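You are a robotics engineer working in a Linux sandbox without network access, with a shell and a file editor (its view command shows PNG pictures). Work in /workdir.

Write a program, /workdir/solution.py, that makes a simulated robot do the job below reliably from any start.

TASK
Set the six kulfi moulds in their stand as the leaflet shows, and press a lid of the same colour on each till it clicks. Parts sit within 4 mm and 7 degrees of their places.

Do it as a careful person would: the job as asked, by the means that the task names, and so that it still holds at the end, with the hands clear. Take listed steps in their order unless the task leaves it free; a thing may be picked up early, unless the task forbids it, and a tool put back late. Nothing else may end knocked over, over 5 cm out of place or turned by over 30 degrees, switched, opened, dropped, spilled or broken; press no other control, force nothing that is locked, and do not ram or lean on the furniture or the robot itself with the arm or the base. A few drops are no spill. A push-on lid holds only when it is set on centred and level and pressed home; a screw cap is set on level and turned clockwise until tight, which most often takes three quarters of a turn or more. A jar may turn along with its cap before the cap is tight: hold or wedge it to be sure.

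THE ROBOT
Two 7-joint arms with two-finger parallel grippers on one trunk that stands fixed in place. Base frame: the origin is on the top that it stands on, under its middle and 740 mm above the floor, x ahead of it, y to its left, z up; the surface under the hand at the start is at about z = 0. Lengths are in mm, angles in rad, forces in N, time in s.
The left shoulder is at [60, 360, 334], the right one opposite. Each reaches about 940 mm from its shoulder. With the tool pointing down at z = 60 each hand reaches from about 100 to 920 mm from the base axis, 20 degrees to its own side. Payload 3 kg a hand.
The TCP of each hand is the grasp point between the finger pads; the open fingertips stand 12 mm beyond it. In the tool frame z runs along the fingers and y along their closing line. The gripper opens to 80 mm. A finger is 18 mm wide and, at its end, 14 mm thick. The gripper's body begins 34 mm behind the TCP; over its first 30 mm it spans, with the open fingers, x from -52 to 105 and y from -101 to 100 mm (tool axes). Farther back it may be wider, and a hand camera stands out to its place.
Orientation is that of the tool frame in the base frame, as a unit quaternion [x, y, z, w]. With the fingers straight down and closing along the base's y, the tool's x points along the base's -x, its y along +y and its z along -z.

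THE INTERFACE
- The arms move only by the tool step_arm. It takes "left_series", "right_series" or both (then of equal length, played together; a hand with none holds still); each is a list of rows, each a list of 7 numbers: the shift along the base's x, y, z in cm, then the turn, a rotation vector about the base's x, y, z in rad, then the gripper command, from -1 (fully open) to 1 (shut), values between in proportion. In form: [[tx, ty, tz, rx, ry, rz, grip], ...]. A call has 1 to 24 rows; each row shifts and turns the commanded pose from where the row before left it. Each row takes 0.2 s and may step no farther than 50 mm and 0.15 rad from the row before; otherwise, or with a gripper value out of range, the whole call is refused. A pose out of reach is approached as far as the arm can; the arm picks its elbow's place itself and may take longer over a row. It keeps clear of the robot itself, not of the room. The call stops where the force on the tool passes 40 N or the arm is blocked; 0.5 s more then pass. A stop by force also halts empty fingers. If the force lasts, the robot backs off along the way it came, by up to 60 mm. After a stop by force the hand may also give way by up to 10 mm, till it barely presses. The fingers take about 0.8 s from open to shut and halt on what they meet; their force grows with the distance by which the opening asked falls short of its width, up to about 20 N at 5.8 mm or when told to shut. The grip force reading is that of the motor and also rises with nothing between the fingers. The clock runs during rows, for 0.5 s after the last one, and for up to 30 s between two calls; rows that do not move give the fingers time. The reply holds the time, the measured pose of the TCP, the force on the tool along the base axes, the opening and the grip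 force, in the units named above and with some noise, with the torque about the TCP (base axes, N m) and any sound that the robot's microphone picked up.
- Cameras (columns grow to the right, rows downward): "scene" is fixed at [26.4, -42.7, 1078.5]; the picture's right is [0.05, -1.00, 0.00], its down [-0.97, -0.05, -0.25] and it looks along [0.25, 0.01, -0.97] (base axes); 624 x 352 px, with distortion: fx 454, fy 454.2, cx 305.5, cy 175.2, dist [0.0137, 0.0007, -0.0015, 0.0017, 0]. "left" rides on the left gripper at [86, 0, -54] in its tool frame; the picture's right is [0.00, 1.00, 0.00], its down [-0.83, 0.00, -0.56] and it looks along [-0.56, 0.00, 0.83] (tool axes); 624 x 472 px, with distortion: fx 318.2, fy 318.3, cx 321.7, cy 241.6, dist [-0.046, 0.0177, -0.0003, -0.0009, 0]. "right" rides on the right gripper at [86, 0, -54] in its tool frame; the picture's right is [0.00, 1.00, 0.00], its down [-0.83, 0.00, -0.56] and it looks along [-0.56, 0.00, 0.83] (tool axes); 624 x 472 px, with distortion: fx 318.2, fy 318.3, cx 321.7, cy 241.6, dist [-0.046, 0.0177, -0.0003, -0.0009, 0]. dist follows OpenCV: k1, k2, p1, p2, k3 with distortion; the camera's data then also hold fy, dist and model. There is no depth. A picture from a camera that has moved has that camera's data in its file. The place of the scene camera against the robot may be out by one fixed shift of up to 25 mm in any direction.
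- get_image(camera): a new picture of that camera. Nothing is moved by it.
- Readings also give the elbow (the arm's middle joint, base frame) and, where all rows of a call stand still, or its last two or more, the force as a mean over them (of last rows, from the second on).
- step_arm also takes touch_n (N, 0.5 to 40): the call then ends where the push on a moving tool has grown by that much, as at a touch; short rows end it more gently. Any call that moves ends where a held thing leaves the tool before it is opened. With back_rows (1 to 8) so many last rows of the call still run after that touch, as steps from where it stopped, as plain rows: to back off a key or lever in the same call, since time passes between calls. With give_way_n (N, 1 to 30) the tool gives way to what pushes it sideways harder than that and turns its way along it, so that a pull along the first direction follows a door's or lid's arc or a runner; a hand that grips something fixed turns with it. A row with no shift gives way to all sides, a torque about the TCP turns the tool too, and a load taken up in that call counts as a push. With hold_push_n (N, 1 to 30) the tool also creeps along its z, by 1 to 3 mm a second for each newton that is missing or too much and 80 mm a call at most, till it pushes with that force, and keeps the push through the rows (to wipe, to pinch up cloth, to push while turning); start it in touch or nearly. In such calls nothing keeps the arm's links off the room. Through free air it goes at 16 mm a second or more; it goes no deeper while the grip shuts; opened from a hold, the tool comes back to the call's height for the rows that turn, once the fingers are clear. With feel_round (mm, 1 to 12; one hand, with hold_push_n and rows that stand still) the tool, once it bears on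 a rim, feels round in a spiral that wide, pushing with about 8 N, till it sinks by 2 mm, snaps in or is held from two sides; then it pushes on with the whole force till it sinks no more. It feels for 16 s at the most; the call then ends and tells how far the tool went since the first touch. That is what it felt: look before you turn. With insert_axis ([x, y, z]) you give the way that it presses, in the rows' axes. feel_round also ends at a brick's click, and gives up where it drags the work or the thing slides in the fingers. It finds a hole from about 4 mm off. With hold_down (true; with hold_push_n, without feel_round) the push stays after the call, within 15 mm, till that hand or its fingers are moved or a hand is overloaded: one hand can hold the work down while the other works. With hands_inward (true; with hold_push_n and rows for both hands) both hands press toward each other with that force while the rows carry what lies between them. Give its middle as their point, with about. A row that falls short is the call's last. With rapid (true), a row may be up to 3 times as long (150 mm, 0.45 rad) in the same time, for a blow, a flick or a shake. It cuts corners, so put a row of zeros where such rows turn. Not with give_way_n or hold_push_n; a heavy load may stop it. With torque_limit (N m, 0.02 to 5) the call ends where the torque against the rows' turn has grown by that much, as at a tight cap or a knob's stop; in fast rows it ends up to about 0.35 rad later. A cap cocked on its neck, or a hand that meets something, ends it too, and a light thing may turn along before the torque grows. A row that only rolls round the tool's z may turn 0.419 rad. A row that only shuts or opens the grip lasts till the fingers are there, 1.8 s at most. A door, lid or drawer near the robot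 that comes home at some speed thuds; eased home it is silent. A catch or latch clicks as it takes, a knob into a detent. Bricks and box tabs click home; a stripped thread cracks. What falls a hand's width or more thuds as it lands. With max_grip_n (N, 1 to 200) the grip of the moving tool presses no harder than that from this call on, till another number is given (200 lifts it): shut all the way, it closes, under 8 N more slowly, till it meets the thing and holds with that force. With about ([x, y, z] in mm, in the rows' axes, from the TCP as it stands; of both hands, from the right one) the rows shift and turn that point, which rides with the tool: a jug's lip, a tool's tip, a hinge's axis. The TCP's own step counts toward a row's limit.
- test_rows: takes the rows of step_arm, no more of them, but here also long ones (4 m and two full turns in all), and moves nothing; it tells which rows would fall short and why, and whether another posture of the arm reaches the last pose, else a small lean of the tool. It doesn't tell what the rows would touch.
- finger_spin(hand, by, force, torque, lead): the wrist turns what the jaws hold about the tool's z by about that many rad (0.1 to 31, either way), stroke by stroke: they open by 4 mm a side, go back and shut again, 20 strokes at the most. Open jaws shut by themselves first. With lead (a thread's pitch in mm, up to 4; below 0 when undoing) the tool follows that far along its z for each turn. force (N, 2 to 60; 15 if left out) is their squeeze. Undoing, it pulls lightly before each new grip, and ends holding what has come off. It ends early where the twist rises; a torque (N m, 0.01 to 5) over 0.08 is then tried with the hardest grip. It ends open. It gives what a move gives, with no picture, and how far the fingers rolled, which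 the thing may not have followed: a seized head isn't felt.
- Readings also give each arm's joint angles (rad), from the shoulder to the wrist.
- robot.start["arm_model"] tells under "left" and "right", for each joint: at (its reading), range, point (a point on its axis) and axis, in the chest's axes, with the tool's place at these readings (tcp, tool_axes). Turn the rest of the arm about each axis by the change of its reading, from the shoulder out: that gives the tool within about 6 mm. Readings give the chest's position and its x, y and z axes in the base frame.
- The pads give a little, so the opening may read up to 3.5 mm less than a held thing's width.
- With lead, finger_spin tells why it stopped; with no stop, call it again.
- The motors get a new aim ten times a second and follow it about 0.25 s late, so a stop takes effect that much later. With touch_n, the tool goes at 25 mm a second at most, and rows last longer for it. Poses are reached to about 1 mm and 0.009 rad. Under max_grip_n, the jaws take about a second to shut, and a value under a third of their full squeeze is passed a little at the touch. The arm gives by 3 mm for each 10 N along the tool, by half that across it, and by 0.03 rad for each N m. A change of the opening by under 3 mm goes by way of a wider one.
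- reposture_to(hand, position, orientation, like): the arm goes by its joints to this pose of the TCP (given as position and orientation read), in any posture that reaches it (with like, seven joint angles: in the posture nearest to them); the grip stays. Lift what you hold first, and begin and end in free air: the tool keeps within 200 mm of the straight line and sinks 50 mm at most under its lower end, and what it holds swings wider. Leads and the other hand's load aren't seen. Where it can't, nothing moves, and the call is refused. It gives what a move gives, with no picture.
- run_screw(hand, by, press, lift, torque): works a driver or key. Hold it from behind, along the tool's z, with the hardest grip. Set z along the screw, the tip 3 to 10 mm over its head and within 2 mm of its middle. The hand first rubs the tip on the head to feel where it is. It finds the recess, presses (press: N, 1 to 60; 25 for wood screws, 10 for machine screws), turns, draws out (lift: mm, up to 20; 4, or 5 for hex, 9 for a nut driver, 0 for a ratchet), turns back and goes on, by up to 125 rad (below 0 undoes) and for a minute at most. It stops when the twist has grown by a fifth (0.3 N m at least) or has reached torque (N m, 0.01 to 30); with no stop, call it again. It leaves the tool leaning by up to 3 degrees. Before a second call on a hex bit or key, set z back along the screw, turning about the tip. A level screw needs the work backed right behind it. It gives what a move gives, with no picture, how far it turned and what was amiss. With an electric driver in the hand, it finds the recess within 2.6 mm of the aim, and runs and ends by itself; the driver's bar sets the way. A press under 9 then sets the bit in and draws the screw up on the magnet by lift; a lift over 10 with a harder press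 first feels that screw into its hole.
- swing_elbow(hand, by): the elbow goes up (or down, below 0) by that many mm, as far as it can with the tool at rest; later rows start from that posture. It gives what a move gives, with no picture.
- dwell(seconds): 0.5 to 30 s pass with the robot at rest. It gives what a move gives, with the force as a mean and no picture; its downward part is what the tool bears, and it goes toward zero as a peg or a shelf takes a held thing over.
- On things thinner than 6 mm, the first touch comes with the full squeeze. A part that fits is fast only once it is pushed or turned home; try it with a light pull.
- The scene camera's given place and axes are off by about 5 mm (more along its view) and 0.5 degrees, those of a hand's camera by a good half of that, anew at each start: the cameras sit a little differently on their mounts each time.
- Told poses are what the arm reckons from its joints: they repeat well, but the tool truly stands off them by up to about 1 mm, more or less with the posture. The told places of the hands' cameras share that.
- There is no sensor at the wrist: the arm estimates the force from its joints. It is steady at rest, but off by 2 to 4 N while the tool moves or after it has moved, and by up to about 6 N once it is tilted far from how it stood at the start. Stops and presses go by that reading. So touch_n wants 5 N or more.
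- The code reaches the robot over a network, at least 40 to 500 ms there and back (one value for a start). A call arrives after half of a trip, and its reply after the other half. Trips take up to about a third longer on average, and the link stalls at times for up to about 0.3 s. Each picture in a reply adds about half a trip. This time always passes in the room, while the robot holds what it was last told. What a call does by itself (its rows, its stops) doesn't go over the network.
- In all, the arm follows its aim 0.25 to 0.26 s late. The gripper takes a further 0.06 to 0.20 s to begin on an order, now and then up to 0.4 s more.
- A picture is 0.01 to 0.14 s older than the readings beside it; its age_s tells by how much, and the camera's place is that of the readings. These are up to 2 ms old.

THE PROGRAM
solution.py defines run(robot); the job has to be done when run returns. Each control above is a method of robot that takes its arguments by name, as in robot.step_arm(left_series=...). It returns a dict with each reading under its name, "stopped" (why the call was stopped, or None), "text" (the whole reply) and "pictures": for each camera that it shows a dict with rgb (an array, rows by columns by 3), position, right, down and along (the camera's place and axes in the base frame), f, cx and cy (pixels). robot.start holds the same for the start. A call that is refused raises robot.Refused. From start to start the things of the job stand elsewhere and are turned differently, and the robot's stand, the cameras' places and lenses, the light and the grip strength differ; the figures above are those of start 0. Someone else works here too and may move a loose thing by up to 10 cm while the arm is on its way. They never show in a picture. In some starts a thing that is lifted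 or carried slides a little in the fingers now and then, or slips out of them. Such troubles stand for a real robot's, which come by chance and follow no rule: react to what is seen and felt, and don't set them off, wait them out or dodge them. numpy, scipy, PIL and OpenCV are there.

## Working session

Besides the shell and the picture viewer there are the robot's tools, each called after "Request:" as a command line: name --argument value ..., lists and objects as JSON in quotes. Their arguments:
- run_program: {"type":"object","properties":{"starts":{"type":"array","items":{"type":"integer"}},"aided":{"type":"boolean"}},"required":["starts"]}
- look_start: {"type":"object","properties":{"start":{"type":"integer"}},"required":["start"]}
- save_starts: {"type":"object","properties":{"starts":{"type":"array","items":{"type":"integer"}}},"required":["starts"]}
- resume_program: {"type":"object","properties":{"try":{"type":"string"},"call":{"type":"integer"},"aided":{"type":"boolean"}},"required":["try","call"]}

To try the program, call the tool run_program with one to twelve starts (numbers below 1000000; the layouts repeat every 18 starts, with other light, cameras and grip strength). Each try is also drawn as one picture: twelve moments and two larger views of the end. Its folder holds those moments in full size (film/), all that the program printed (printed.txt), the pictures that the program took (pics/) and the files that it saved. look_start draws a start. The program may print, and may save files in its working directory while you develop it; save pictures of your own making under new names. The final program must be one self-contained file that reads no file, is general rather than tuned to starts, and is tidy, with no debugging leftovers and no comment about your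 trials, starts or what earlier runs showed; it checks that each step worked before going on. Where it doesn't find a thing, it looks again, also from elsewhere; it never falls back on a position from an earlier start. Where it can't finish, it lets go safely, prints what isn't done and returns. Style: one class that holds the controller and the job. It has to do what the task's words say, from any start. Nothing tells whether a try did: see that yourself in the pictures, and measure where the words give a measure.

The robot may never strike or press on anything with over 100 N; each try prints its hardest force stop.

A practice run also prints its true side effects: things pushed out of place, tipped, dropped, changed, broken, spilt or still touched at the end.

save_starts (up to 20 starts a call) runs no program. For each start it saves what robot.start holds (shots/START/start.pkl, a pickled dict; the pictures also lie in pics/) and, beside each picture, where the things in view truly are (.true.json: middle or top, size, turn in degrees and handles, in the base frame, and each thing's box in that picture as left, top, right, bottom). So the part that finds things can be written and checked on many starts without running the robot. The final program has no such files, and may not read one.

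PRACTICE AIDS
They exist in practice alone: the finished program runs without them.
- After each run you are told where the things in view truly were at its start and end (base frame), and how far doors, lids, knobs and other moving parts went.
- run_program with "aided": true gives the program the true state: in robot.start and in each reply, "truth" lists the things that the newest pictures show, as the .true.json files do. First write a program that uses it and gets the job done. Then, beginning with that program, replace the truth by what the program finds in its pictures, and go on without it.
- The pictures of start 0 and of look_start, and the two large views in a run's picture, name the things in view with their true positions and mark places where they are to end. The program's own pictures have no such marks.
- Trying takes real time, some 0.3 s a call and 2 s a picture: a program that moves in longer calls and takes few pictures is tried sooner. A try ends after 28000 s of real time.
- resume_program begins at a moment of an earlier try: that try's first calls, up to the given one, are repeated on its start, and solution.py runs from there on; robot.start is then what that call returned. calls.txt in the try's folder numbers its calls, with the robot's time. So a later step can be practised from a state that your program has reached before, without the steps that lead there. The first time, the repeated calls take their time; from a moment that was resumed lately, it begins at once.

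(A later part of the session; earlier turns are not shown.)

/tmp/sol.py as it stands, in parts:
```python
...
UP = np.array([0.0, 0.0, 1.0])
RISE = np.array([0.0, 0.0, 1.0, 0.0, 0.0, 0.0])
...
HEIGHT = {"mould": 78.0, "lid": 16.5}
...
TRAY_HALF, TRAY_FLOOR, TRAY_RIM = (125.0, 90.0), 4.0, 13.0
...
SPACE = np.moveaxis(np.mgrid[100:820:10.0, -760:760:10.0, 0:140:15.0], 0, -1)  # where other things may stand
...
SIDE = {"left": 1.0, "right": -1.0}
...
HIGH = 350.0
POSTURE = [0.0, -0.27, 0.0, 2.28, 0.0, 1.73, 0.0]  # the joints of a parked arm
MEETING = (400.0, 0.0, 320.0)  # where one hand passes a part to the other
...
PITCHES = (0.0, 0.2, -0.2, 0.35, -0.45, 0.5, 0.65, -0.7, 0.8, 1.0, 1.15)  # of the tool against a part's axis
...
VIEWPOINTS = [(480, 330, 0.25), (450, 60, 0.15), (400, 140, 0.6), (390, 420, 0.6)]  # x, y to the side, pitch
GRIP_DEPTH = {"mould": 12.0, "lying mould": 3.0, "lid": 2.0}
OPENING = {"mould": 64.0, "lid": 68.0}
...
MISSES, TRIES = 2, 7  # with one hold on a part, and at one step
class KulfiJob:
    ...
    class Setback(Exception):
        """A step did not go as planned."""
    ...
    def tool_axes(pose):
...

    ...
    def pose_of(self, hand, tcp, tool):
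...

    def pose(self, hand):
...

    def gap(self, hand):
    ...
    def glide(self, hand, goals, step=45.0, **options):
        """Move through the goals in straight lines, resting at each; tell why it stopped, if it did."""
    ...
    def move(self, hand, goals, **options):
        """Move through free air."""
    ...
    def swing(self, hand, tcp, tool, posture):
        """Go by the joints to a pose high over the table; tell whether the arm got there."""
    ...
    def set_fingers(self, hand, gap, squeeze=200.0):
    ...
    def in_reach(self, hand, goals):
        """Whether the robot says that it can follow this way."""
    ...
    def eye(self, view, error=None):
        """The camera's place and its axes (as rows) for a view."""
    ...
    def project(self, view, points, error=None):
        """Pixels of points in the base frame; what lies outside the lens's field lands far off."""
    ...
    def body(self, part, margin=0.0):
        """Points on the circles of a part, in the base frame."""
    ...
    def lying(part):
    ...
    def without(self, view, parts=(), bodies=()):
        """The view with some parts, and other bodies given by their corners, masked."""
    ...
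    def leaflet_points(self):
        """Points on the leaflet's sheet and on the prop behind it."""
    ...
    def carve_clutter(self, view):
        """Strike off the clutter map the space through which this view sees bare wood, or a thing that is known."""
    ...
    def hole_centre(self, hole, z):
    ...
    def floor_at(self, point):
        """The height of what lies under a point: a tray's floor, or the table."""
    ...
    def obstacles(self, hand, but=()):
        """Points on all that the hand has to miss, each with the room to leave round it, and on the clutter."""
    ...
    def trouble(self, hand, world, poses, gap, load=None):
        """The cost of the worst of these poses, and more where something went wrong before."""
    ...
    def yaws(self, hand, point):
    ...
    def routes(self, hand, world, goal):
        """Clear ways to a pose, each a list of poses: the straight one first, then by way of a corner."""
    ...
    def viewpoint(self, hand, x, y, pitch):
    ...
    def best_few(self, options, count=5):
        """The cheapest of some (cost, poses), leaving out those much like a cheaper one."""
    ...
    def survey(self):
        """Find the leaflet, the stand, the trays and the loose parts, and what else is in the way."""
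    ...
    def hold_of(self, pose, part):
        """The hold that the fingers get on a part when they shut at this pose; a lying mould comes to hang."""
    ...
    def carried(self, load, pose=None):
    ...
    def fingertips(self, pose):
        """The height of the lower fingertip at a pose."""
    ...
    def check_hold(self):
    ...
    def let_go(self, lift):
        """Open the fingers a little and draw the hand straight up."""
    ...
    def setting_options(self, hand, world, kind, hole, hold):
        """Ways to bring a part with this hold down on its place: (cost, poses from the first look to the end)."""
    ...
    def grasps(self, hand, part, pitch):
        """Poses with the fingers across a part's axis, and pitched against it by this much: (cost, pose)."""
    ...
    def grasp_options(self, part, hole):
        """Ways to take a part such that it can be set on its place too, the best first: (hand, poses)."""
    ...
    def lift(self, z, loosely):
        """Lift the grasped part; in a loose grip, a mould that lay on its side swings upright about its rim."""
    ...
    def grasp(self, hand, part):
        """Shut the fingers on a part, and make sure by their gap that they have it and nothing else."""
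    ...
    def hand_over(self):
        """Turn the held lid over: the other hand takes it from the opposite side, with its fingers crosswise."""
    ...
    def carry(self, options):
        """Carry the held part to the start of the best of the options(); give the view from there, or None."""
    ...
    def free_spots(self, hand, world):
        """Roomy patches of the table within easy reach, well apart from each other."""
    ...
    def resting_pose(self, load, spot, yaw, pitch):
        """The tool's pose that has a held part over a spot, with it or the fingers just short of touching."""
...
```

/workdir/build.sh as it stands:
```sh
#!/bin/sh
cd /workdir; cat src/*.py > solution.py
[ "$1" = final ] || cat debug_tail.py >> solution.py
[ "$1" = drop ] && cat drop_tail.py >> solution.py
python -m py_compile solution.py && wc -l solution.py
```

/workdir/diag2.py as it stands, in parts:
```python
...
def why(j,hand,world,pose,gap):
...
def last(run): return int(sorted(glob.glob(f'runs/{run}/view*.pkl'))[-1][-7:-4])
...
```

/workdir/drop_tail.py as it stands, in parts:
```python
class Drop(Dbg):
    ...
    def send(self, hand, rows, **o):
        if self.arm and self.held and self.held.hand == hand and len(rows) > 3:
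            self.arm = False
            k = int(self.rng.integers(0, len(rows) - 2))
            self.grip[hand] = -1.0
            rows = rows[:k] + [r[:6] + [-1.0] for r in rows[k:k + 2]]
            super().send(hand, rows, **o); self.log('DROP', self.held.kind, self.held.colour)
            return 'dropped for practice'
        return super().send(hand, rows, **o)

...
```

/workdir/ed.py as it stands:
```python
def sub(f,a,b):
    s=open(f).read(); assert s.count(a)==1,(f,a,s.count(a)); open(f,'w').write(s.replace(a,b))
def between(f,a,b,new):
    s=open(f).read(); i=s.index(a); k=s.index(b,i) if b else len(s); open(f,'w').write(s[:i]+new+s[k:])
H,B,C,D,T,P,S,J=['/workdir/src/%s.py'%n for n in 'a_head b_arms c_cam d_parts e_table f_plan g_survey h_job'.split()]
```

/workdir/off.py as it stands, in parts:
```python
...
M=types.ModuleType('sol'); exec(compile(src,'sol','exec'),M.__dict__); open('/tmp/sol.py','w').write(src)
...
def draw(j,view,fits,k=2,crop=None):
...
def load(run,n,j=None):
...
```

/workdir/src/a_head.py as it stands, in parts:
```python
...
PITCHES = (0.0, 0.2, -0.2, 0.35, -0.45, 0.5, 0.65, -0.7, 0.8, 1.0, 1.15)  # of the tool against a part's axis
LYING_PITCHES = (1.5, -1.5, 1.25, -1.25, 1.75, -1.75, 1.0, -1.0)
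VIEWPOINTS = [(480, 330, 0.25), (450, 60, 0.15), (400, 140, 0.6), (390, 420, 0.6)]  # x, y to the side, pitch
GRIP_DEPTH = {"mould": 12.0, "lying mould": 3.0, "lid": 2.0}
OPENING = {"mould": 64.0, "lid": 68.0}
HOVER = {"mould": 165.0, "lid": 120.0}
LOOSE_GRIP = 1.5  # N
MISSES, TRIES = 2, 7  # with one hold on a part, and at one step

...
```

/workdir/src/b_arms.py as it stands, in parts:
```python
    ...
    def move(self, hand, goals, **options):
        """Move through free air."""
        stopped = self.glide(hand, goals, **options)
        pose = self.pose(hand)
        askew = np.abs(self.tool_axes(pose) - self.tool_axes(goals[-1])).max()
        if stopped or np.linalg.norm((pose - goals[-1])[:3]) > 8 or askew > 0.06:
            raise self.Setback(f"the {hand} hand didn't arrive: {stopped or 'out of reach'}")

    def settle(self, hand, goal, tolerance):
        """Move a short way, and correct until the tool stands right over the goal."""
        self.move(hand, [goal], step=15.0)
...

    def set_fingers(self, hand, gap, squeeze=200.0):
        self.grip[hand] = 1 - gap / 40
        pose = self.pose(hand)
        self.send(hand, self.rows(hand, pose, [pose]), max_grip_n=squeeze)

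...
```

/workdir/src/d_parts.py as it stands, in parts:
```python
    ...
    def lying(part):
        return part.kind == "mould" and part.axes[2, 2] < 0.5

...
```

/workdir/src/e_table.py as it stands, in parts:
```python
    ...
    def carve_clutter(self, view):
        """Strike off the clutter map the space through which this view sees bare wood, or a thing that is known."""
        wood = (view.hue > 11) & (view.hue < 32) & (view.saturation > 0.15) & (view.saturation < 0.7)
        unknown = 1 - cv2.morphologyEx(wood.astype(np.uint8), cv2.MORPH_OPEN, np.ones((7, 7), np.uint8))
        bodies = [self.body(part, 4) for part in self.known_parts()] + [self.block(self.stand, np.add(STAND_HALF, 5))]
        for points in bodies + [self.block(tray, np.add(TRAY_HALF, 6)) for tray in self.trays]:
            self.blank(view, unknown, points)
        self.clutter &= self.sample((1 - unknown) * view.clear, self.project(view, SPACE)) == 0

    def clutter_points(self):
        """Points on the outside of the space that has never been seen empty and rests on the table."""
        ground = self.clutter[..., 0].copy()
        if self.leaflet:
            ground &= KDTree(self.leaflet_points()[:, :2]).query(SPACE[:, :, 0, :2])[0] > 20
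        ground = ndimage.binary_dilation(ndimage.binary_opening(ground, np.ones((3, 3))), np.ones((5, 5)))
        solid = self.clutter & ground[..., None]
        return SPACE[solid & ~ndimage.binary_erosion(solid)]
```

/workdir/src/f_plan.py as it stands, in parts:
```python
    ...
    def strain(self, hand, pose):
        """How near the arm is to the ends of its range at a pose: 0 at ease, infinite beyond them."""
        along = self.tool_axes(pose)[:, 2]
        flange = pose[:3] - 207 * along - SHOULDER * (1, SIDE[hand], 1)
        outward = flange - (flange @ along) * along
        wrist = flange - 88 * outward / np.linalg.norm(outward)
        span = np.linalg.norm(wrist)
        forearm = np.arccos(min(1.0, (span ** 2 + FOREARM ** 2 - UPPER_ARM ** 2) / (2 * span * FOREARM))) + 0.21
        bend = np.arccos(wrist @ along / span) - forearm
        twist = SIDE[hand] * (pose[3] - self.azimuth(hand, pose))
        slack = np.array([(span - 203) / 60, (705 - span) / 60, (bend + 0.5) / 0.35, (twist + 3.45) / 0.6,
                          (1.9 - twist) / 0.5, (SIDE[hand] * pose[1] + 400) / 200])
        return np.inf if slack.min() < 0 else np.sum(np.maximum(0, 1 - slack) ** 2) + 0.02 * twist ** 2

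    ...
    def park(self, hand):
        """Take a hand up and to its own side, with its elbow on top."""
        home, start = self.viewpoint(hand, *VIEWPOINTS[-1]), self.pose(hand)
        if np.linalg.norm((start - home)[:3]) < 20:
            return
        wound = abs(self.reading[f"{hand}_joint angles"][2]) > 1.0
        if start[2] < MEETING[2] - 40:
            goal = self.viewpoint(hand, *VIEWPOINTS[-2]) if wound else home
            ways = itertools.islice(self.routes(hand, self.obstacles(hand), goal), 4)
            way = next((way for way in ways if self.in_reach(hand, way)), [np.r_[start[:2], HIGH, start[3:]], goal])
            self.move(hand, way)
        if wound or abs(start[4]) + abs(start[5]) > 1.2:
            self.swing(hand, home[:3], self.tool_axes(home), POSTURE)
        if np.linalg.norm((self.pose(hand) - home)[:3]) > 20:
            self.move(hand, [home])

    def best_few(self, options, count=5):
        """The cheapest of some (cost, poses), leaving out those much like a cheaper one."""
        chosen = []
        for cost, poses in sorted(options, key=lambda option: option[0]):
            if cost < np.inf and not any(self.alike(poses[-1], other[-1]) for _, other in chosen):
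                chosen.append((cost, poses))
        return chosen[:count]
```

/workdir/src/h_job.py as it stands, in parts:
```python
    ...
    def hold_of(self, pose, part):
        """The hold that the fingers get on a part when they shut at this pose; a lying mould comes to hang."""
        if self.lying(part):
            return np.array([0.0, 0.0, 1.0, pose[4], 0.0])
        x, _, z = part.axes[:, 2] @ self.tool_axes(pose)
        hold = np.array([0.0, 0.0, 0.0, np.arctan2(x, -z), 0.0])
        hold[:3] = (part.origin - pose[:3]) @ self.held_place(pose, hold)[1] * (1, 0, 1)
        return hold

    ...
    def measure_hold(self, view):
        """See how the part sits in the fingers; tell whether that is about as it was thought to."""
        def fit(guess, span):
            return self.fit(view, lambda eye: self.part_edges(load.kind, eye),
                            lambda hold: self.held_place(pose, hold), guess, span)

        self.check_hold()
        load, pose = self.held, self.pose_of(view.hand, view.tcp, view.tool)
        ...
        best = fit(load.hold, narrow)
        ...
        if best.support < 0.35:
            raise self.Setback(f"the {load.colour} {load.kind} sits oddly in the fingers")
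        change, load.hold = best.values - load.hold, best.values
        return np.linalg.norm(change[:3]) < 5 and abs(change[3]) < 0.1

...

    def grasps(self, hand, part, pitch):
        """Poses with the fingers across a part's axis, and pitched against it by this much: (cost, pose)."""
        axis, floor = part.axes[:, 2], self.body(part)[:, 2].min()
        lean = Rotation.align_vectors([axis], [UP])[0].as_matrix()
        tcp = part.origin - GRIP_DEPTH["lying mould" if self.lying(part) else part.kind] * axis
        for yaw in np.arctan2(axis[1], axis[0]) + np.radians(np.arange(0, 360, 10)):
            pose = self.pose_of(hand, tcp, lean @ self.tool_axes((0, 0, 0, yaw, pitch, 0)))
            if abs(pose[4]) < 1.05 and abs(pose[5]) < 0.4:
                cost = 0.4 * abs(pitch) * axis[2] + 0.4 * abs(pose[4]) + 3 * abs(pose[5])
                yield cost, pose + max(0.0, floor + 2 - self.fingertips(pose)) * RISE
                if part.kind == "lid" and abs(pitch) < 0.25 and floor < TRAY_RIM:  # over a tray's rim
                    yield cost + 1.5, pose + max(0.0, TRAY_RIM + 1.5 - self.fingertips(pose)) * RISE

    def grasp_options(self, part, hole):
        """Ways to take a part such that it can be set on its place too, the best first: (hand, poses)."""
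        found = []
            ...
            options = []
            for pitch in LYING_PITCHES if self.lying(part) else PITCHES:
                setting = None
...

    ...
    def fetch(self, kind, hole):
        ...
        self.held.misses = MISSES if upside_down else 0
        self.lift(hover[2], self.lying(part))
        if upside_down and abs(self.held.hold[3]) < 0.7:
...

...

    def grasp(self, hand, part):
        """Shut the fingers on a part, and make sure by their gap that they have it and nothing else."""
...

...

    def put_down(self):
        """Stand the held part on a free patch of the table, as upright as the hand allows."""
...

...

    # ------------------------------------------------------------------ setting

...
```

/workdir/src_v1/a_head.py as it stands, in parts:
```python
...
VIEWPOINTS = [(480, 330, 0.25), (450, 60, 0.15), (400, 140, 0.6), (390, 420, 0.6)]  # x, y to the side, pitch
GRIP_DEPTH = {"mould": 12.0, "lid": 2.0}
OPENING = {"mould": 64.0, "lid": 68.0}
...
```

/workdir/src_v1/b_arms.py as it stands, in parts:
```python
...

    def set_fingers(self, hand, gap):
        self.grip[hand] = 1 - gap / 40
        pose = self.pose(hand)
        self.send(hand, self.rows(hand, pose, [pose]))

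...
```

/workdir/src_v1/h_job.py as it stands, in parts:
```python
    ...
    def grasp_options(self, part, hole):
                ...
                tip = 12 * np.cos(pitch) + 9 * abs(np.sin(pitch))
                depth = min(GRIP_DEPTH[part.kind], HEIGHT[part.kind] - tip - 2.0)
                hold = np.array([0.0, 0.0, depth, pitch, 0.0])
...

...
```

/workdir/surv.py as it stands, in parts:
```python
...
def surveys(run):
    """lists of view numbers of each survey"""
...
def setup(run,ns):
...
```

View /workdir/v/a.png

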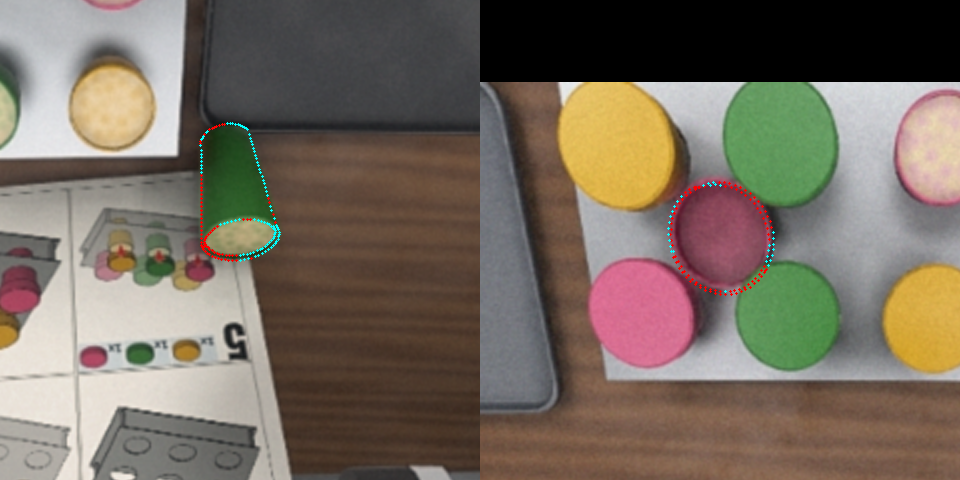

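```bash
cd /workdir && cat > t43.py <<'EOF'
from surv import *
from diag2 import why,last
ss=surveys('014_start0'); ns=[s for s in ss if s[-1]<126][-1]; print(ns)
j,V,T=setup('014_start0',ns)
ims=[]
for v in V:
    p=j.project(v,np.array([700,-440,45.]))
    if 0<p[0]<624 and 0<p[1]<472:
        wood=(v.hue>11)&(v.hue<32)&(v.saturation>.15)&(v.saturation<.7)
        wood=cv2.morphologyEx(wood.astype(np.uint8),cv2.MORPH_OPEN,np.ones((7,7),np.uint8))
        a=draw(j,v,[],2,(p,75)).copy(); v2=M.Record(**{**vars(v),'rgb':v.rgb*(1-.7*wood[...,None])+wood[...,None]*np.array([0,0,.6])})
        b=draw(j,v2,[],2,(p,75)); ims.append(np.vstack([a,b])); print(p,np.median(v.hue[int(p[1])-8:int(p[1])+8,int(p[0])-8:int(p[0])+8]),np.median(v.saturation[int(p[1])-8:int(p[1])+8,int(p[0])-8:int(p[0])+8]))
cv2.imwrite('v/a.png',np.hstack(ims))
run='014_start14'; j,v=load(run,last(run))
for part in j.parts:
    print(part.kind,part.origin,part.axes[:,2],j.stand)
    for hand in M.SIDE:
        w=j.obstacles(hand,but=[part])
        print(hand,' '.join('%.2f:'%p+''.join(why(j,hand,w,g,M.OPENING[part.kind]) for _,g in j.grasps(hand,part,p)) for p in sorted(M.PITCHES)[-5:]))
EOF
python t43.py; grep "truth pink mould lid" runs/014_start14/log.txt | tail -1
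```

```text
[103, 104, 105, 106, 107, 108, 109, 110]
[ 69.06 322.35] 27.912895 0.07076354
[192.17 336.61] 270.7928 0.021245679
[ 34.99 318.86] 27.86988 0.07878122
lid [ 355.68 -177.07   16.5 ] [0. 0. 1.] [351.33 -83.26  46.    -0.02]
left 0.50:HHHHHSSSSSSHHHHHHHHHHHHHHHCCCHHHHHHH 0.65:HHHHHSSSSSSHSHHHHHHHHHHHHHf5fHHHHHHH 0.80:HHHHHSSSSSSSSSSHHHHHHHHHHHBBBSSSHHHH 1.00:_____SSSSSSSSSS___________SSSSSSSSS_ 1.15:
right 0.50:HHHHHHHHHHHHHHHHHSSSSSSSSSSSSHHHHHHH 0.65:HHHHHHHHHHHHHHHHHSSSSSSSSSSSSHHHHHHH 0.80:HHHHHHHHHHHHHHHHHSSSSSSSSSSSSHHHHHHH 1.00:__________________SSSSSSSSSSS_______ 1.15:
[1246.6]     truth pink mould lid [356.0, -177.0, 12.0] [-1.0, 26.0] tilt 171
```

View /workdir/v/a.png

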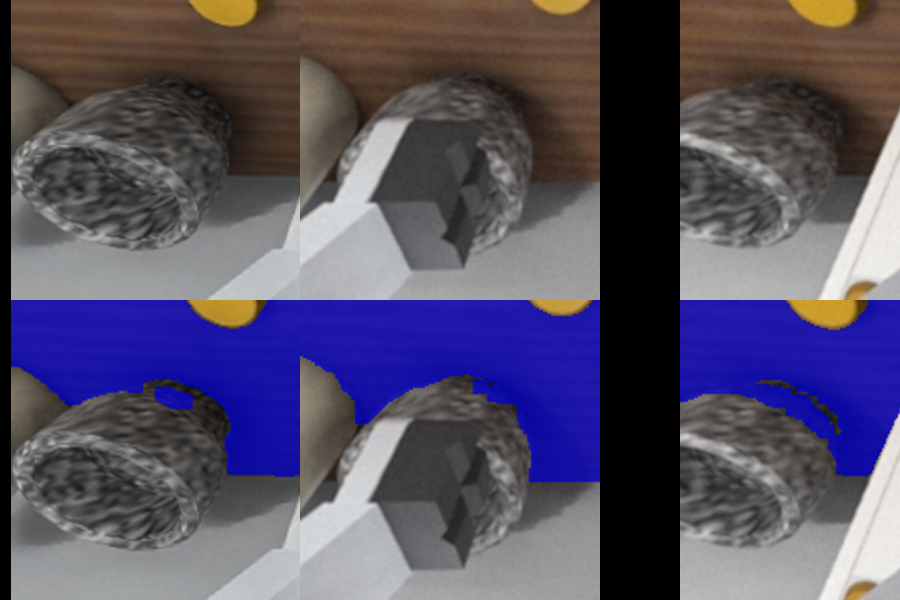

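```bash
cd /workdir && cat > t44.py <<'EOF'
from surv import *
import sys,json
from scipy import ndimage
from scipy.spatial import KDTree
for run in sys.argv[1:]:
    ss=surveys(run)
    for ns in ss[1:3]:
        j,V,T=setup(run,ns)
        m=[t for t in T if 'mortar' in t['name']]
        if not m: continue
        c=np.array(m[0]['centre']); R=m[0]['size'][0]/2 if 'size' in m[0] else 55
        V=[j.without(v,bodies=[j.leaflet_points()]) for v in V]
        out=[]
        for mode in (0,1):
            j.clutter[:]=True
            for v in V:
                if mode:
                    wood=(v.hue>11)&(v.hue<32)&(v.saturation>.15)&(v.saturation<.7)
                    med=np.median(v.saturation[wood]); v=M.Record(**{**vars(v),'saturation':np.where(v.saturation<.7*med,0,v.saturation)})
                j.carve_clutter(v)
            for D in (5,9):
                ground=j.clutter[...,0].copy()
                ground&=KDTree(j.leaflet_points()[:,:2]).query(M.SPACE[:,:,0,:2])[0]>20
                ground=ndimage.binary_dilation(ndimage.binary_opening(ground,np.ones((3,3))),np.ones((D,D)))
                solid=j.clutter&ground[...,None]; P=M.SPACE[solid]
                rim=np.array([c[:2]+R*np.array([np.cos(a),np.sin(a)]) for a in np.linspace(1.8,4.4,9)]); rim=np.c_[rim,np.full(9,85)]
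                inner=P[(P[:,0]>180)&(P[:,0]<600)&(abs(P[:,1])<400)]
                out.append((round(KDTree(P).query(rim)[0].max()),len(inner),int((inner[:,2]>40).sum())))
        print(run,ns[0],c,R,round(med,2),out)
EOF
python t44.py 014_start0 014_start14 014_start15 014_start17 011_start4 011_start5 011_start2 011_start7 011_start11 011_start13 012_start0 012_start14 012_start15
```

```text
(no output)
```

```bash
cd /workdir && python - <<'EOF'
from surv import *
ss=surveys('014_start0'); j,V,T=setup('014_start0',ss[1]); print(set(t['name'] for t in T))
import json
for i in range(18):
    for f in glob.glob(f'shots/{i}/**/*scene*.true.json',recursive=True):
        d=json.load(open(f)); d=d if isinstance(d,list) else d.get('things',d)
        print(i,[(t['centre'],t.get('size')) for t in d if 'mortar' in t['name']])
EOF
```

```text
{'yellow mould lid', 'teal t-shirt', 'pink mould lid', 'green kulfi mould', 'red checked cloth', 'small black tray', 'pink kulfi mould', 'small grey tray', 'yellow kulfi mould', 'yellow dishcloth', 'kulfi leaflet', 'kulfi stand', 'green mould lid'}
0 [([700.0, -440.0, 45.0], [130.0, 127.0, 90.0])]
1 []
2 [([700.0, -490.0, 45.0], [130.0, 127.0, 90.0])]
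3 []
4 []
5 [([700.0, -540.0, 45.0], [130.0, 127.0, 90.0])]
6 []
7 []
8 [([700.0, -440.0, 45.0], [130.0, 127.0, 90.0])]
9 [([700.0, -340.0, 45.0], [130.0, 127.0, 90.0])]
10 []
11 [([700.0, -490.0, 45.0], [130.0, 127.0, 90.0])]
12 [([700.0, -440.0, 45.0], [130.0, 127.0, 90.0])]
13 [([700.0, -440.0, 45.0], [130.0, 127.0, 90.0])]
14 [([700.0, -540.0, 45.0], [130.0, 127.0, 90.0])]
15 [([700.0, -540.0, 45.0], [130.0, 127.0, 90.0])]
16 [([700.0, -340.0, 45.0], [130.0, 127.0, 90.0])]
17 [([700.0, -490.0, 45.0], [130.0, 127.0, 90.0])]
```

```bash
cd /workdir && python - <<'EOF'
s=open('t44.py').read()
s=s.replace("""        m=[t for t in T if 'mortar' in t['name']]
        if not m: continue
        c=np.array(m[0]['centre']); R=m[0]['size'][0]/2 if 'size' in m[0] else 55
""","""        k=int(run.split('start')[1]); c=np.array([700,{0:-440,2:-490,4:-440,5:-540,8:-440,9:-340,11:-490,12:-440,13:-440,14:-540,15:-540,17:-490}[k],45]); R=62
""").replace("ss[1:3]","ss[:3]")
open('t44.py','w').write(s)
EOF
python t44.py 014_start0 014_start14 014_start17 011_start4 011_start5 011_start2 011_start9 011_start11 011_start13 012_start0 012_start15
```

```text
Traceback (most recent call last):
  File "/workdir/t44.py", line 10, in <module>
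    V=[j.without(v,bodies=[j.leaflet_points()]) for v in V]
                           ~~~~~~~~~~~~~~~~^^
  File "sol", line 684, in leaflet_points
AttributeError: 'NoneType' object has no attribute 'values'
```

```bash
cd /workdir && sed -i 's/ss\[:3\]/ss[1:3]/' t44.py && python t44.py 014_start0 014_start14 014_start17 011_start4 011_start5 011_start2 011_start9 011_start11 011_start13 012_start0 012_start15
```

```text
014_start0 17 [ 700 -440   45] 62 0.4 [(23, 0, 0), (7, 0, 0), (13, 0, 0), (7, 0, 0)]
014_start0 27 [ 700 -440   45] 62 0.39 [(32, 0, 0), (13, 0, 0), (13, 0, 0), (7, 0, 0)]
014_start14 25 [ 700 -540   45] 62 0.41 [(13, 97, 35), (7, 97, 35), (13, 118, 47), (7, 118, 47)]
014_start14 35 [ 700 -540   45] 62 0.42 [(13, 177, 110), (7, 193, 126), (13, 214, 138), (7, 222, 146)]
014_start17 17 [ 700 -490   45] 62 0.4 [(27, 84, 20), (7, 107, 25), (7, 84, 20), (7, 107, 25)]
014_start17 27 [ 700 -490   45] 62 0.4 [(34, 0, 0), (14, 1, 1), (13, 0, 0), (7, 1, 1)]
011_start4 51 [ 700 -440   45] 62 0.41 [(89, 154, 42), (62, 161, 43), (75, 191, 61), (55, 191, 61)]
011_start4 65 [ 700 -440   45] 62 0.42 [(62, 180, 116), (40, 203, 132), (61, 250, 172), (40, 261, 183)]
011_start5 21 [ 700 -540   45] 62 0.4 [(34, 101, 39), (9, 101, 39), (13, 109, 44), (7, 109, 44)]
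011_start5 50 [ 700 -540   45] 62 0.41 [(40, 198, 131), (14, 205, 138), (13, 203, 134), (7, 211, 142)]
011_start2 33 [ 700 -490   45] 62 0.4 [(21, 0, 0), (7, 0, 0), (12, 0, 0), (7, 0, 0)]
011_start11 56 [ 700 -490   45] 62 0.4 [(31, 0, 0), (9, 0, 0), (13, 0, 0), (7, 0, 0)]
011_start13 62 [ 700 -440   45] 62 0.4 [(20, 0, 0), (7, 0, 0), (12, 0, 0), (7, 0, 0)]
011_start13 70 [ 700 -440   45] 62 0.4 [(31, 0, 0), (12, 0, 0), (13, 0, 0), (7, 0, 0)]
012_start0 17 [ 700 -440   45] 62 0.39 [(23, 0, 0), (7, 0, 0), (13, 0, 0), (7, 0, 0)]
012_start0 32 [ 700 -440   45] 62 0.4 [(31, 0, 0), (12, 0, 0), (13, 0, 0), (7, 0, 0)]
012_start15 21 [ 700 -540   45] 62 0.4 [(27, 94, 37), (7, 94, 37), (7, 109, 46), (7, 109, 46)]
012_start15 35 [ 700 -540   45] 62 0.41 [(41, 174, 114), (21, 184, 124), (12, 206, 138), (7, 214, 146)]
```

```bash
cd /workdir && cat > /tmp/e3.py <<'EOF'
import sys; sys.path.insert(0,'/workdir')
from ed import *
sub(H,'''LYING_PITCHES = (1.5, -1.5, 1.25, -1.25, 1.75, -1.75, 1.0, -1.0)
''','''CROSS_PITCHES = (1.3, 1.5, 1.75, -1.0, -1.25, -1.5, -1.75)  # these only serve to move a part that lies on its side
RESTS = {"mould": (0.0, 0.2, 1.49), "lid": (0.0, 0.25, 0.5, 0.8, 1.1)}  # tilts at which a part may be let go
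''')
sub(H,'''GRIP_DEPTH = {"mould": 12.0, "lying mould": 3.0, "lid": 2.0}''','''GRIP_DEPTH = {"mould": 12.0, "lid": 2.0}''')
sub(H,'''LOOSE_GRIP = 1.5  # N
''','')
sub(B,'''    def set_fingers(self, hand, gap, squeeze=200.0):''','''    def set_fingers(self, hand, gap):''')
sub(B,''', [pose]), max_grip_n=squeeze)''',''', [pose]))''')
sub(D,'''        return part.kind == "mould" and part.axes[2, 2] < 0.5''','''        return part.axes[2, 2] < 0.5''')
sub(J,'''GRIP_DEPTH["lying mould" if self.lying(part) else part.kind]''','''GRIP_DEPTH[part.kind]''')
sub(J,'''                cost = 0.4 * abs(pitch) * axis[2] + 0.4 * abs(pose[4]) + 3 * abs(pose[5])
''','''                cost = 0.4 * abs(pitch) + 0.4 * abs(pose[4]) + 3 * abs(pose[5]) + 2.0 * (pitch in CROSS_PITCHES)
''')
sub(J,'''LYING_PITCHES if self.lying(part) else PITCHES:''','''PITCHES + CROSS_PITCHES * self.lying(part):'''.replace('CROSS_PITCHES * self.lying(part)','(CROSS_PITCHES if self.lying(part) else ())'))
sub(J,'''        """The hold that the fingers get on a part when they shut at this pose; a lying mould comes to hang."""
        if self.lying(part):
            return np.array([0.0, 0.0, 1.0, pose[4], 0.0])
''','''        """The hold that the fingers get on a part when they shut at this pose."""
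''')
between(J,'''        self.lift(hover[2], self.lying(part))''','''    def grasp(self''','''        pose = self.pose(hand)
        self.move(hand, [np.r_[pose[:2], hover[2], pose[3:]]], step=25.0)
        self.check_hold()
        if upside_down and abs(self.held.hold[3]) < 0.7:
            self.hand_over()

''')
sub(J,'''            raise self.Setback(f"the {load.colour} {load.kind} sits oddly in the fingers")
''','''            load.misses += 1
            if load.misses > MISSES:  # it is only on its way to be put down
                return True
            raise self.Setback(f"the {load.colour} {load.kind} sits oddly in the fingers")
''')
between(J,'''    def put_down(self):''','''    # ------------------------------------------------------------------ setting''','''    def resting_options(self, world, load):
        """Ways to bring a held part down on a free patch of the table: (cost, poses)."""
        for spot, tilt in itertools.product(self.free_spots(load.hand, world), RESTS[load.kind]):
            for yaw in self.yaws(load.hand, spot)[::2]:
                down = self.resting_pose(load, spot, yaw, load.hold[3] - np.copysign(tilt, load.hold[3]))
                poses = [down + 100 * RISE, down + 50 * RISE, down]
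                yield self.trouble(load.hand, world, poses, self.gap(load.hand) + 14, load) + 4 * tilt, poses

    def put_down(self):
        """Leave the held part in the open, as upright as the hand allows, where it can be taken anew."""
        load, hand = self.held, self.held.hand
        world = self.obstacles(hand)
        if not self.carry(lambda: self.resting_options(world, load)):
            raise self.Setback(f"there is no room to put the {load.colour} {load.kind} down")
        down = self.resting_pose(load, self.carried(load).origin, *self.pose(hand)[3:5])
        self.move(hand, [down + 8 * RISE], step=20.0, touch_n=9)
        self.glide(hand, [down - 7 * RISE], step=3.0, touch_n=6)
        part = self.carried(load)
        if not self.lying(part):
            part.origin[2], part.axes = self.floor_at(part.origin) + HEIGHT[part.kind], np.eye(3)
        self.parts.append(part)
        self.let_go(100.0)

''')
sub(T,'''        wood = (view.hue > 11) & (view.hue < 32) & (view.saturation > 0.15) & (view.saturation < 0.7)
''','''        wood = (view.hue > 11) & (view.hue < 32) & (view.saturation > 0.15) & (view.saturation < 0.7)
        if wood.any():
            wood &= view.saturation > 0.7 * np.median(view.saturation[wood])
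''')
sub(T,'''np.ones((3, 3))), np.ones((5, 5)))''','''np.ones((3, 3))), np.ones((9, 9)))''')
between(P,'''        wound = abs(self.reading''','''    def best_few''','''        wound = abs(self.reading[f"{hand}_joint angles"][2]) > 1.0
        if start[2] < MEETING[2] - 40:
            goal = self.viewpoint(hand, *VIEWPOINTS[-2]) if wound else home
            ways = itertools.islice(self.routes(hand, self.obstacles(hand), goal), 4)
            way = next((way for way in ways if self.in_reach(hand, way)), None)
            if way:
                self.move(hand, way)
            else:
                self.glide(hand, [np.r_[start[:2], HIGH, start[3:]]])
                wound = True
        if wound or abs(start[4]) + abs(start[5]) > 1.2:
            self.swing(hand, home[:3], self.tool_axes(home), POSTURE)
        if np.linalg.norm((self.pose(hand) - home)[:3]) > 20:
            self.move(hand, [home])

''')
EOF
python /tmp/e3.py && ./build.sh drop && cat > t45.py <<'EOF'
from surv import *
import sys
rng=np.random.default_rng(1)
def opts(j,p,hole):
    o=j.grasp_options(p,hole)
    return o
for run in sys.argv[1:]:
    ss=surveys(run); ns=ss[min(1,len(ss)-1)]
    j,V,T=setup(run,ns); j.look_round=lambda:V; j.held=None; j.survey()
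    base=list(j.parts)
    for trial in range(5):
        j.parts=list(base); ms=[p for p in j.parts if p.kind=='mould']
        if not ms: break
        m=ms[rng.integers(len(ms))]; j.parts=[p for p in j.parts if p is not m]
        for _ in range(50):
            h=rng.uniform(0,6.28); ax=Rotation.from_euler('ZY',(h,1.49)).as_matrix()
            o=m.origin+ax[:,2]*rng.uniform(40,90); o[2]=22.6+j.floor_at(o)
            p=M.Record(kind='mould',colour=m.colour,origin=o,axes=ax)
            w=j.obstacles('left'); hi=w.points[:,2]>14
            if M.KDTree(w.points[hi]).query(np.linspace(o,o-78*ax[:,2],6))[0].min()>22: break
        hole=[h for h in range(6) if j.leaflet.colours[h]==m.colour][-1]
        out=[]
        for k in range(3):
            j.parts.append(p); o=opts(j,p,hole); j.parts.pop()
            if not o: out.append('NONE'); break
            hand,(hover,g)=o[0]; hold=j.hold_of(g,p); out.append('%s %.2f'%(hand,hold[3]))
            w=j.obstacles(hand)
            if min(c for c,_ in j.setting_options(hand,w,'mould',hole,hold))<np.inf: out.append('set'); break
            load=M.Record(kind='mould',colour=m.colour,hand=hand,hold=hold); j.reading[hand+'_finger_gap']=44
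            b=j.best_few(j.resting_options(w,load))
            if not b: out.append('NOREST'); break
            p=j.carried(load,b[0][1][-1]); out.append('rest %.1f %s'%(b[0][0],p.origin.round()))
            if not j.lying(p): out.append('stood'); break
        print(run,m.origin[:2].round(),out,flush=True)
EOF
(python t45.py 011_start2 011_start4 011_start7 > /tmp/o1 2>&1 &  python t45.py 011_start9 011_start10 011_start12 > /tmp/o2 2>&1; wait); cat /tmp/o1 /tmp/o2
```

```text
1479 solution.py
011_start2 [319. 146.] ['right 1.15', 'set']
011_start2 [561. 373.] ['left -1.25', 'rest 1.5 [390. 168.  88.]', 'stood']
011_start2 [561. 373.] ['left -1.25', 'rest 1.5 [390. 168.  88.]', 'stood']
011_start2 [319. 146.] ['NONE']
011_start2 [561. 373.] ['left 1.15', 'rest 0.0 [520. 370.  82.]', 'stood']
011_start9 [348. 485.] ['left -1.50', 'rest 6.0 [ 362. -186.   31.]', 'right 1.00', 'set']
011_start9 [363. 391.] ['NONE']
011_start9 [485.  24.] ['NONE']
011_start9 [348. 485.] ['NONE']
011_start9 [485.  24.] ['left 1.50', 'rest 2.3 [482.  -8.  84.]', 'stood']
011_start10 [227. 126.] ['left -1.25', 'rest 1.9 [332. 102.  88.]', 'stood']
011_start10 [400. 108.] ['NONE']
011_start10 [501. 169.] ['left 1.00', 'set']
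011_start10 [400. 108.] ['NONE']
011_start10 [227. 126.] ['NONE']
011_start12 [370. 205.] ['NONE']
011_start12 [401. 354.] ['NONE']
011_start12 [317. 273.] ['NONE']
011_start12 [500. 376.] ['left 1.00', 'set']
011_start12 [401. 354.] ['NONE']
```

```bash
cd /workdir && python - <<'EOF'
from ed import *
sub(P,'''(1.9 - twist) / 0.5, (SIDE[hand] * pose[1] + 400) / 200])''','''(1.9 - twist) / 0.5, (SIDE[hand] * pose[1] + 400) / 200, (wrist[2] + 185) / 40])''')
s=open('t45.py').read()
s=s.replace("j.parts=[p for p in j.parts if p is not m]","j.parts=[p for p in j.parts if p.kind=='lid']; j.seated={(h,'mould'):M.Record(kind='mould',colour='pink',origin=j.hole_centre(h,85),axes=np.eye(3)) for h in range(6) if h!=[h for h in range(6) if j.leaflet.colours[h]==m.colour][-1]}").replace("ss[min(1,len(ss)-1)]","ss[0]").replace("range(5)","range(7)").replace("print(run,m.origin[:2].round()","print(run,o0.round(),ax[:2,2]").replace("        hole=[h","        o0=o\n        hole=[h")
open('t45.py','w').write(s)
EOF
(python t45.py 011_start2 011_start4 011_start7 > /tmp/o1 2>&1 &  python t45.py 011_start9 011_start10 011_start12 > /tmp/o2 2>&1; wait); cat /tmp/o1 /tmp/o2 | cut -c5-150
```

```text
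start2 [543. 193.  23.] [ 0.95 -0.31] ['left -1.75', 'rest 6.0 [354. 189.  31.]', 'left 1.15', 'rest 0.0 [370. 280.  86.]', 'stood']
start2 [440. 235.  27.] [ 0.94 -0.32] ['left 1.00', 'set']
start2 [233. -48.  23.] [ 0.47 -0.88] ['NONE']
start2 [459. 195.  23.] [-0.95 -0.3 ] ['left 1.15', 'rest 0.0 [370. 280.  86.]', 'stood']
start2 [150.  -8.  23.] [-0.97 -0.23] ['right -1.50', 'NOREST']
start2 [330. 251.  27.] [ 0.24 -0.97] ['left -0.70', 'set']
start2 [359. 191.  27.] [0.66 0.74] ['left -0.70', 'set']
start4 [450. 413.  23.] [0.29 0.95] ['left -1.75', 'rest 6.0 [357. 138.  31.]', 'right 1.15', 'rest 0.1 [240. -10.  82.]', 'stood']
start4 [307. 238.  27.] [-0.19  0.98] ['left 1.50', 'rest 0.9 [378. 231.  88.]', 'stood']
start4 [581. 274.  23.] [ 0.99 -0.12] ['left 1.00', 'set']
start4 [267. 162.  23.] [-0.96 -0.25] ['right 1.00', 'rest 0.0 [240. -10.  82.]', 'stood']
start4 [541. 359.  23.] [0.53 0.84] ['left 1.00', 'set']
start4 [488. 410.  23.] [0.74 0.66] ['left -1.75', 'rest 6.0 [357. 138.  31.]', 'right 1.15', 'rest 0.1 [240. -10.  82.]', 'stood']
start4 [238. 217.  23.] [ 0.16 -0.98] ['left -0.70', 'set']
start7 [409.  10.  23.] [-0.96  0.25] ['NONE']
start7 [168. 214.  23.] [-0.63 -0.77] ['right 1.00', 'set']
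start7 [496. 418.  23.] [-0.06  0.99] ['left -1.75', 'rest 6.1 [352. 241.  31.]', 'left 1.15', 'rest 0.0 [370. 330.  86.]', 'stood']
start7 [336. 351.  27.] [-1.   -0.06] ['left 1.75', 'rest 2.4 [368. 330.  88.]', 'stood']
start7 [268. 342.  23.] [0.6 0.8] ['right -1.75', 'rest 6.3 [ 402. -211.   31.]', 'right 1.00', 'set']
start7 [418. -73.  23.] [-0.41 -0.91] ['NONE']
start7 [236. 231.  23.] [ 0.32 -0.94] ['right 1.00', 'set']
start9 [393. 471.  27.] [ 0.95 -0.31] ['left -0.70', 'rest 0.0 [480. 220.  82.]', 'stood']
start9 [415. 373.  27.] [ 0.94 -0.32] ['left -1.25', 'rest 3.8 [389. 368.  88.]', 'stood']
start9 [513. -30.  23.] [ 0.47 -0.88] ['NONE']
start9 [309. 473.  27.] [-0.95 -0.3 ] ['left 1.75', 'rest 6.0 [385. 371.  31.]', 'left 1.50', 'rest 1.0 [388. 369.  88.]', 'stood']
start9 [430.  11.  23.] [-0.97 -0.23] ['left 1.50', 'rest 1.0 [388. 369.  88.]', 'stood']
start9 [238. 420.  23.] [ 0.24 -0.97] ['NONE']
start9 [456. 224.  23.] [0.66 0.74] ['left 1.15', 'rest 0.0 [390. 370.  86.]', 'stood']
start10 [516. 220.  23.] [0.29 0.95] ['left 1.00', 'set']
start10 [388. 171.  27.] [-0.19  0.98] ['left 1.15', 'rest 0.0 [360. 150.  86.]', 'stood']
start10 [314. 115.  27.] [ 0.99 -0.12] ['left 1.15', 'rest 0.0 [360. 150.  86.]', 'stood']
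start10 [348.  95.  27.] [-0.96 -0.25] ['left 1.15', 'rest 0.0 [360. 150.  86.]', 'stood']
start10 [274. 201.  27.] [0.53 0.84] ['left 1.15', 'rest 0.0 [360. 150.  86.]', 'stood']
start10 [554. 216.  23.] [0.74 0.66] ['left -0.70', 'set']
start10 [329. 184.  27.] [ 0.16 -0.98] ['right 1.15', 'set']
start12 [465. 370.  23.] [0.97 0.25] ['NONE']
start12 [184. 259.  23.] [-0.96  0.25] ['right -1.75', 'rest 6.5 [367. 249.  31.]', 'left -0.70', 'set']
start12 [359. 218.  27.] [ 0.6 -0.8] ['left -1.00', 'set']
start12 [495. 458.  23.] [-0.06  0.99] ['left -1.75', 'rest 6.0 [353. 232.  31.]', 'left 1.15', 'set']
start12 [423. 371.  27.] [-0.99 -0.07] ['NONE']
start12 [549. 441.  23.] [0.6 0.8] ['left 1.00', 'set']
start12 [382. 157.  27.] [ 0.23 -0.97] ['left -1.75', 'rest 6.0 [353. 232.  31.]', 'left 1.15', 'rest 0.0 [370. 320.  86.]', 'stood']
```

```bash
cd /workdir && python - <<'EOF'
from ed import *
sub(J,'''                if part.kind == "lid" and abs(pitch) < 0.25 and floor < TRAY_RIM:  # over a tray's rim
''','''                if self.fingertips(pose) < TRAY_RIM and (abs(pitch) < 0.25 or self.lying(part)):  # over a tray's rim
''')
s=open('t45.py').read()
s=s.replace("""            j.parts.append(p); o=opts(j,p,hole); j.parts.pop()
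            if not o: out.append('NONE'); break
""","""            j.parts.append(p); o=opts(j,p,hole); j.parts.pop()
            if not o:
                from diag2 import why
                M.GRIP_DEPTH['mould']=45; o2=opts(j,p,hole); M.GRIP_DEPTH['mould']=12
                w=j.obstacles('left')
                print(run,p.origin,p.axes[:,2],j.stand,len(o2),[round(j.hold_of(g[1],p)[3],2) for _,g in o2],' '.join('%.2f:'%q+''.join(why(j,'left',w,g,64) for _,g in j.grasps('left',p,q)) for q in (-1.75,-1.5,-1.25,1.0,1.3,1.5,1.75)))
            break
""").replace("        print(run,o0.round()","        if 0: print(run,o0.round()")
open('t46.py','w').write(s)
EOF
(python t46.py 011_start2 011_start7 > /tmp/o1 2>&1 &  python t46.py 011_start9 011_start10 011_start12 > /tmp/o2 2>&1; wait); cat /tmp/o1 /tmp/o2 | cut -c5-350
```

```text
start7 [440.01 -67.06  22.6 ] [-0.16 -0.98  0.08] [264.4   11.42  46.    -0.13] 0 [] -1.75:HHHHHHHHHH -1.50:HHHHHHHHHH -1.25:HHHHHHHHHH 1.00:SSSSSSSSSS 1.30:SSSSSSSSSS 1.50:SSSSSSSSSS 1.75:SSSSSSSSSS
start9 [513.26 -29.5   22.6 ] [ 0.47 -0.88  0.08] [256.67 107.28  46.    -1.39] 6 [np.float64(-1.75), np.float64(1.75), np.float64(-1.5), np.float64(1.5), np.float64(-1.75), np.float64(-1.5)] -1.75:HHHHHHHHHH -1.50:HHHHHHHHHH -1.25:HHHHHHHHHH 1.00:SSSSSSSSSS 1.30:SSSSSSSSSS 1.50:SSSSSSSSSS 1.75:SSSSSSSSSS
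start9 [237.95 420.49  22.6 ] [ 0.24 -0.97  0.08] [256.67 107.28  46.    -1.39] 0 [] -1.75:SSSSSSfSSS -1.50:SSSSSSSSSS -1.25:SSSSSSSSSS 1.00:SSSSSSSSSS 1.30:SSSSSSSSSS 1.50:SSSSSSSSSS 1.75:fSSSSSSSSS
```

```bash
cd /workdir && python - <<'EOF'
from ed import *
between(J,'''    def grasps(self''','''    def grasp_options''','''    def grasps(self, hand, part, pitch):
        """Poses with the fingers across a part's axis, and pitched against it by this much: (cost, pose)."""
        axis, floor = part.axes[:, 2], self.body(part)[:, 2].min()
        lean = Rotation.align_vectors([axis], [UP])[0].as_matrix()
        depths = [GRIP_DEPTH[part.kind], *([45.0] if part.kind == "mould" and abs(pitch) >= 1.5 else [])]
        for depth, yaw in itertools.product(depths, np.arctan2(axis[1], axis[0]) + np.radians(np.arange(0, 360, 10))):
            pose = self.pose_of(hand, part.origin - depth * axis, lean @ self.tool_axes((0, 0, 0, yaw, pitch, 0)))
            if abs(pose[4]) < 1.05 and abs(pose[5]) < 0.4:
                cost = 0.4 * abs(pitch) + 0.4 * abs(pose[4]) + 3 * abs(pose[5]) + 0.02 * (depth - depths[0])
                cost += 2.0 * (pitch in CROSS_PITCHES)
                yield cost, pose + max(0.0, floor + 2 - self.fingertips(pose)) * RISE
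                if self.fingertips(pose) < TRAY_RIM and (abs(pitch) < 0.25 or self.lying(part)):  # over a tray's rim
                    yield cost + 1.5, pose + (TRAY_RIM + 1.5 - self.fingertips(pose)) * RISE

''')
sub(J,'''(CROSS_PITCHES if self.lying(part) else ())''','''(CROSS_PITCHES if part.axes[2, 2] < 0.95 else ())''')
EOF
./build.sh drop; python t41.py 014_start17 012_start0; grep -h "swing" runs/014_start{3,14,6,0}/log.txt | grep " 0.7[89]\]" | cut -c1-190 | head -12; n=$(grep -n FLIP runs/014_start3/log.txt | cut -d: -f1); sed -n "$n,$((n+16))p" runs/014_start3/log.txt | grep -v truth | cut -c1-170
```

```text
1480 solution.py
014_start17 mould green [491.55 119.39  79.49] [ 0.47 -0.01  0.88] 1 [np.float64(8.74)] right [485.94 119.51  68.88  -0.33  -0.54  -0.16] []
012_start0 lid yellow [289.93 -22.56  73.21] [-0.6  -0.76  0.24] 0 [] None None []
[ 452.8] swing right True [400.2    0.1  320.3    4.71   1.92   0.79] [0.515, 0.113, -0.145, 2.519, 1.805, 1.738, -0.298] [168.1, -313.1, 639.0] 
[ 456.3] swing left True [400.   144.1  319.5    1.57   1.57   0.79] [0.567, -0.283, -0.527, 2.782, 1.541, 1.424, 1.391] [65.9, 404.9, 657.1] 
[ 740.0] swing left True [399.8   -0.1  319.8   -4.72   1.57   0.78] [0.88, -0.143, -0.394, 2.648, 1.95, 1.253, 1.335] [104.1, 357.1, 658.1] 
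[ 743.6] swing right True [ 398.5  -142.7   319.     -1.57    1.57    0.79] [0.574, -0.288, -0.527, 2.786, 1.543, 1.414, -0.18] [63.9, -407.2, 657.0] 
[ 882.3] swing right True [399.7   -0.2  319.6    4.71   1.58   0.78] [0.97, -0.145, -0.487, 2.648, 1.943, 1.25, -0.237] [107.2, -360.1, 656.9] 
[ 885.9] swing left True [400.2  142.4  319.4    1.57   1.57   0.79] [0.576, -0.286, -0.529, 2.782, 1.543, 1.412, 1.393] [64.8, 405.8, 656.9] 
[ 586.0] swing right True [400.    -0.   320.4    4.72   1.77   0.79] [0.616, 0.005, -0.211, 2.583, 1.864, 1.559, -0.265] [136.9, -327.1, 650.2] 
[ 589.5] swing left True [399.1  151.4  320.8    1.57   1.57   0.79] [0.56, -0.295, -0.543, 2.782, 1.51, 1.426, 1.403] [62.0, 409.0, 657.0] 
[ 820.3] swing left True [399.7   -0.1  319.9   -4.72   2.08   0.79] [1.325, -0.068, -0.754, 2.8, 2.538, 1.573, 1.044] [124.0, 335.8, 653.0] 
[ 823.7] swing right True [ 399.6  -145.3   320.2    -1.57    1.57    0.78] [0.571, -0.29, -0.532, 2.782, 1.534, 1.417, -0.173] [64.0, -407.0, 657.0] 
[ 965.8] swing left True [399.9    0.1  319.7   -4.72   1.58   0.78] [0.857, -0.14, -0.372, 2.649, 1.955, 1.258, 1.332] [104.0, 356.1, 658.0] 
[ 969.1] swing right True [ 399.6  -141.5   319.5    -1.57    1.57    0.78] [0.578, -0.286, -0.527, 2.782, 1.548, 1.414, -0.178] [65.2, -406.2, 656.8] 
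[ 444.8] FLIP
[ 448.2] send right 12 {} [ 389.8 -420.4  350.7    0.     0.6    0. ] F [-1.3, 2.6, -2.1] gap 50.5  
[ 449.4] send left 1 {'max_grip_n': 200.0} [389.7 420.1 350.5  -0.    0.6   0. ] F [0.7, 1.4, 0.3] gap 68.4  
[ 452.8] swing right True [400.2    0.1  320.3    4.71   1.92   0.79] [0.515, 0.113, -0.145, 2.519, 1.805, 1.738, -0.298] [168.1, -313.1, 639.0] 
[ 452.8] look 62 right
[ 452.8]     hold [ 0.46 -0.05  0.41  0.34  0.  ] True
[ 456.3] swing left True [400.   144.1  319.5    1.57   1.57   0.79] [0.567, -0.283, -0.527, 2.782, 1.541, 1.424, 1.391] [65.9, 404.9, 657.1] 
[ 462.5] send left 8 {'touch_n': 9} [400.8   14.3  320.8   -4.71   1.57   0.79] F [1.5, 0.3, 1.1] gap 68.4  
[ 464.3] send left 1 {'max_grip_n': 200.0} [400.9   14.4  320.8   -4.71   1.57   0.79] F [1.1, 0.6, 1.4] gap 50.8  
[ 465.5] send right 1 {'max_grip_n': 200.0} [400.3   -0.1  319.9    4.71   1.92   0.79] F [0.1, 5.9, -2.6] gap 67.6  
[ 467.8] send right 8 {} [ 400.1  -130.1   319.8    -1.57    1.92    0.79] F [0.1, 4.6, -2.7] gap 67.6  
[ 470.9] swing right True [ 389.8 -420.4  350.5   -0.     0.6    0. ] [-0.047, -0.271, -0.08, 2.283, -0.086, 1.724, -0.105] [55.0, -366.0, 661.1] 
[ 475.1] swing left True [390.1 420.2 349.7   0.    0.6   0. ] [-0.038, -0.265, -0.086, 2.281, -0.089, 1.726, -0.098] [56.1, 367.1, 660.9] 
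[ 475.1] put_down
[ 478.8] send left 8 {} [588.8  369.5  119.4    0.19   0.    -0.  ] F [-1.0, 1.2, -0.3] gap 50.8  
[ 478.8] look 63 left
```

```bash
cd /workdir && sed -i 's/^CHANCE, FLIP = .*/CHANCE, FLIP = 0.45, False/' drop_tail.py && python - <<'EOF'
from ed import *
sub('/workdir/drop_tail.py',"k = int(self.rng.integers(0, len(rows) - 2))","k = int(self.rng.integers(0, len(rows) - 2)) * int(self.rng.random() < 0.6)")
EOF
./build.sh drop
```

```text
1480 solution.py
```

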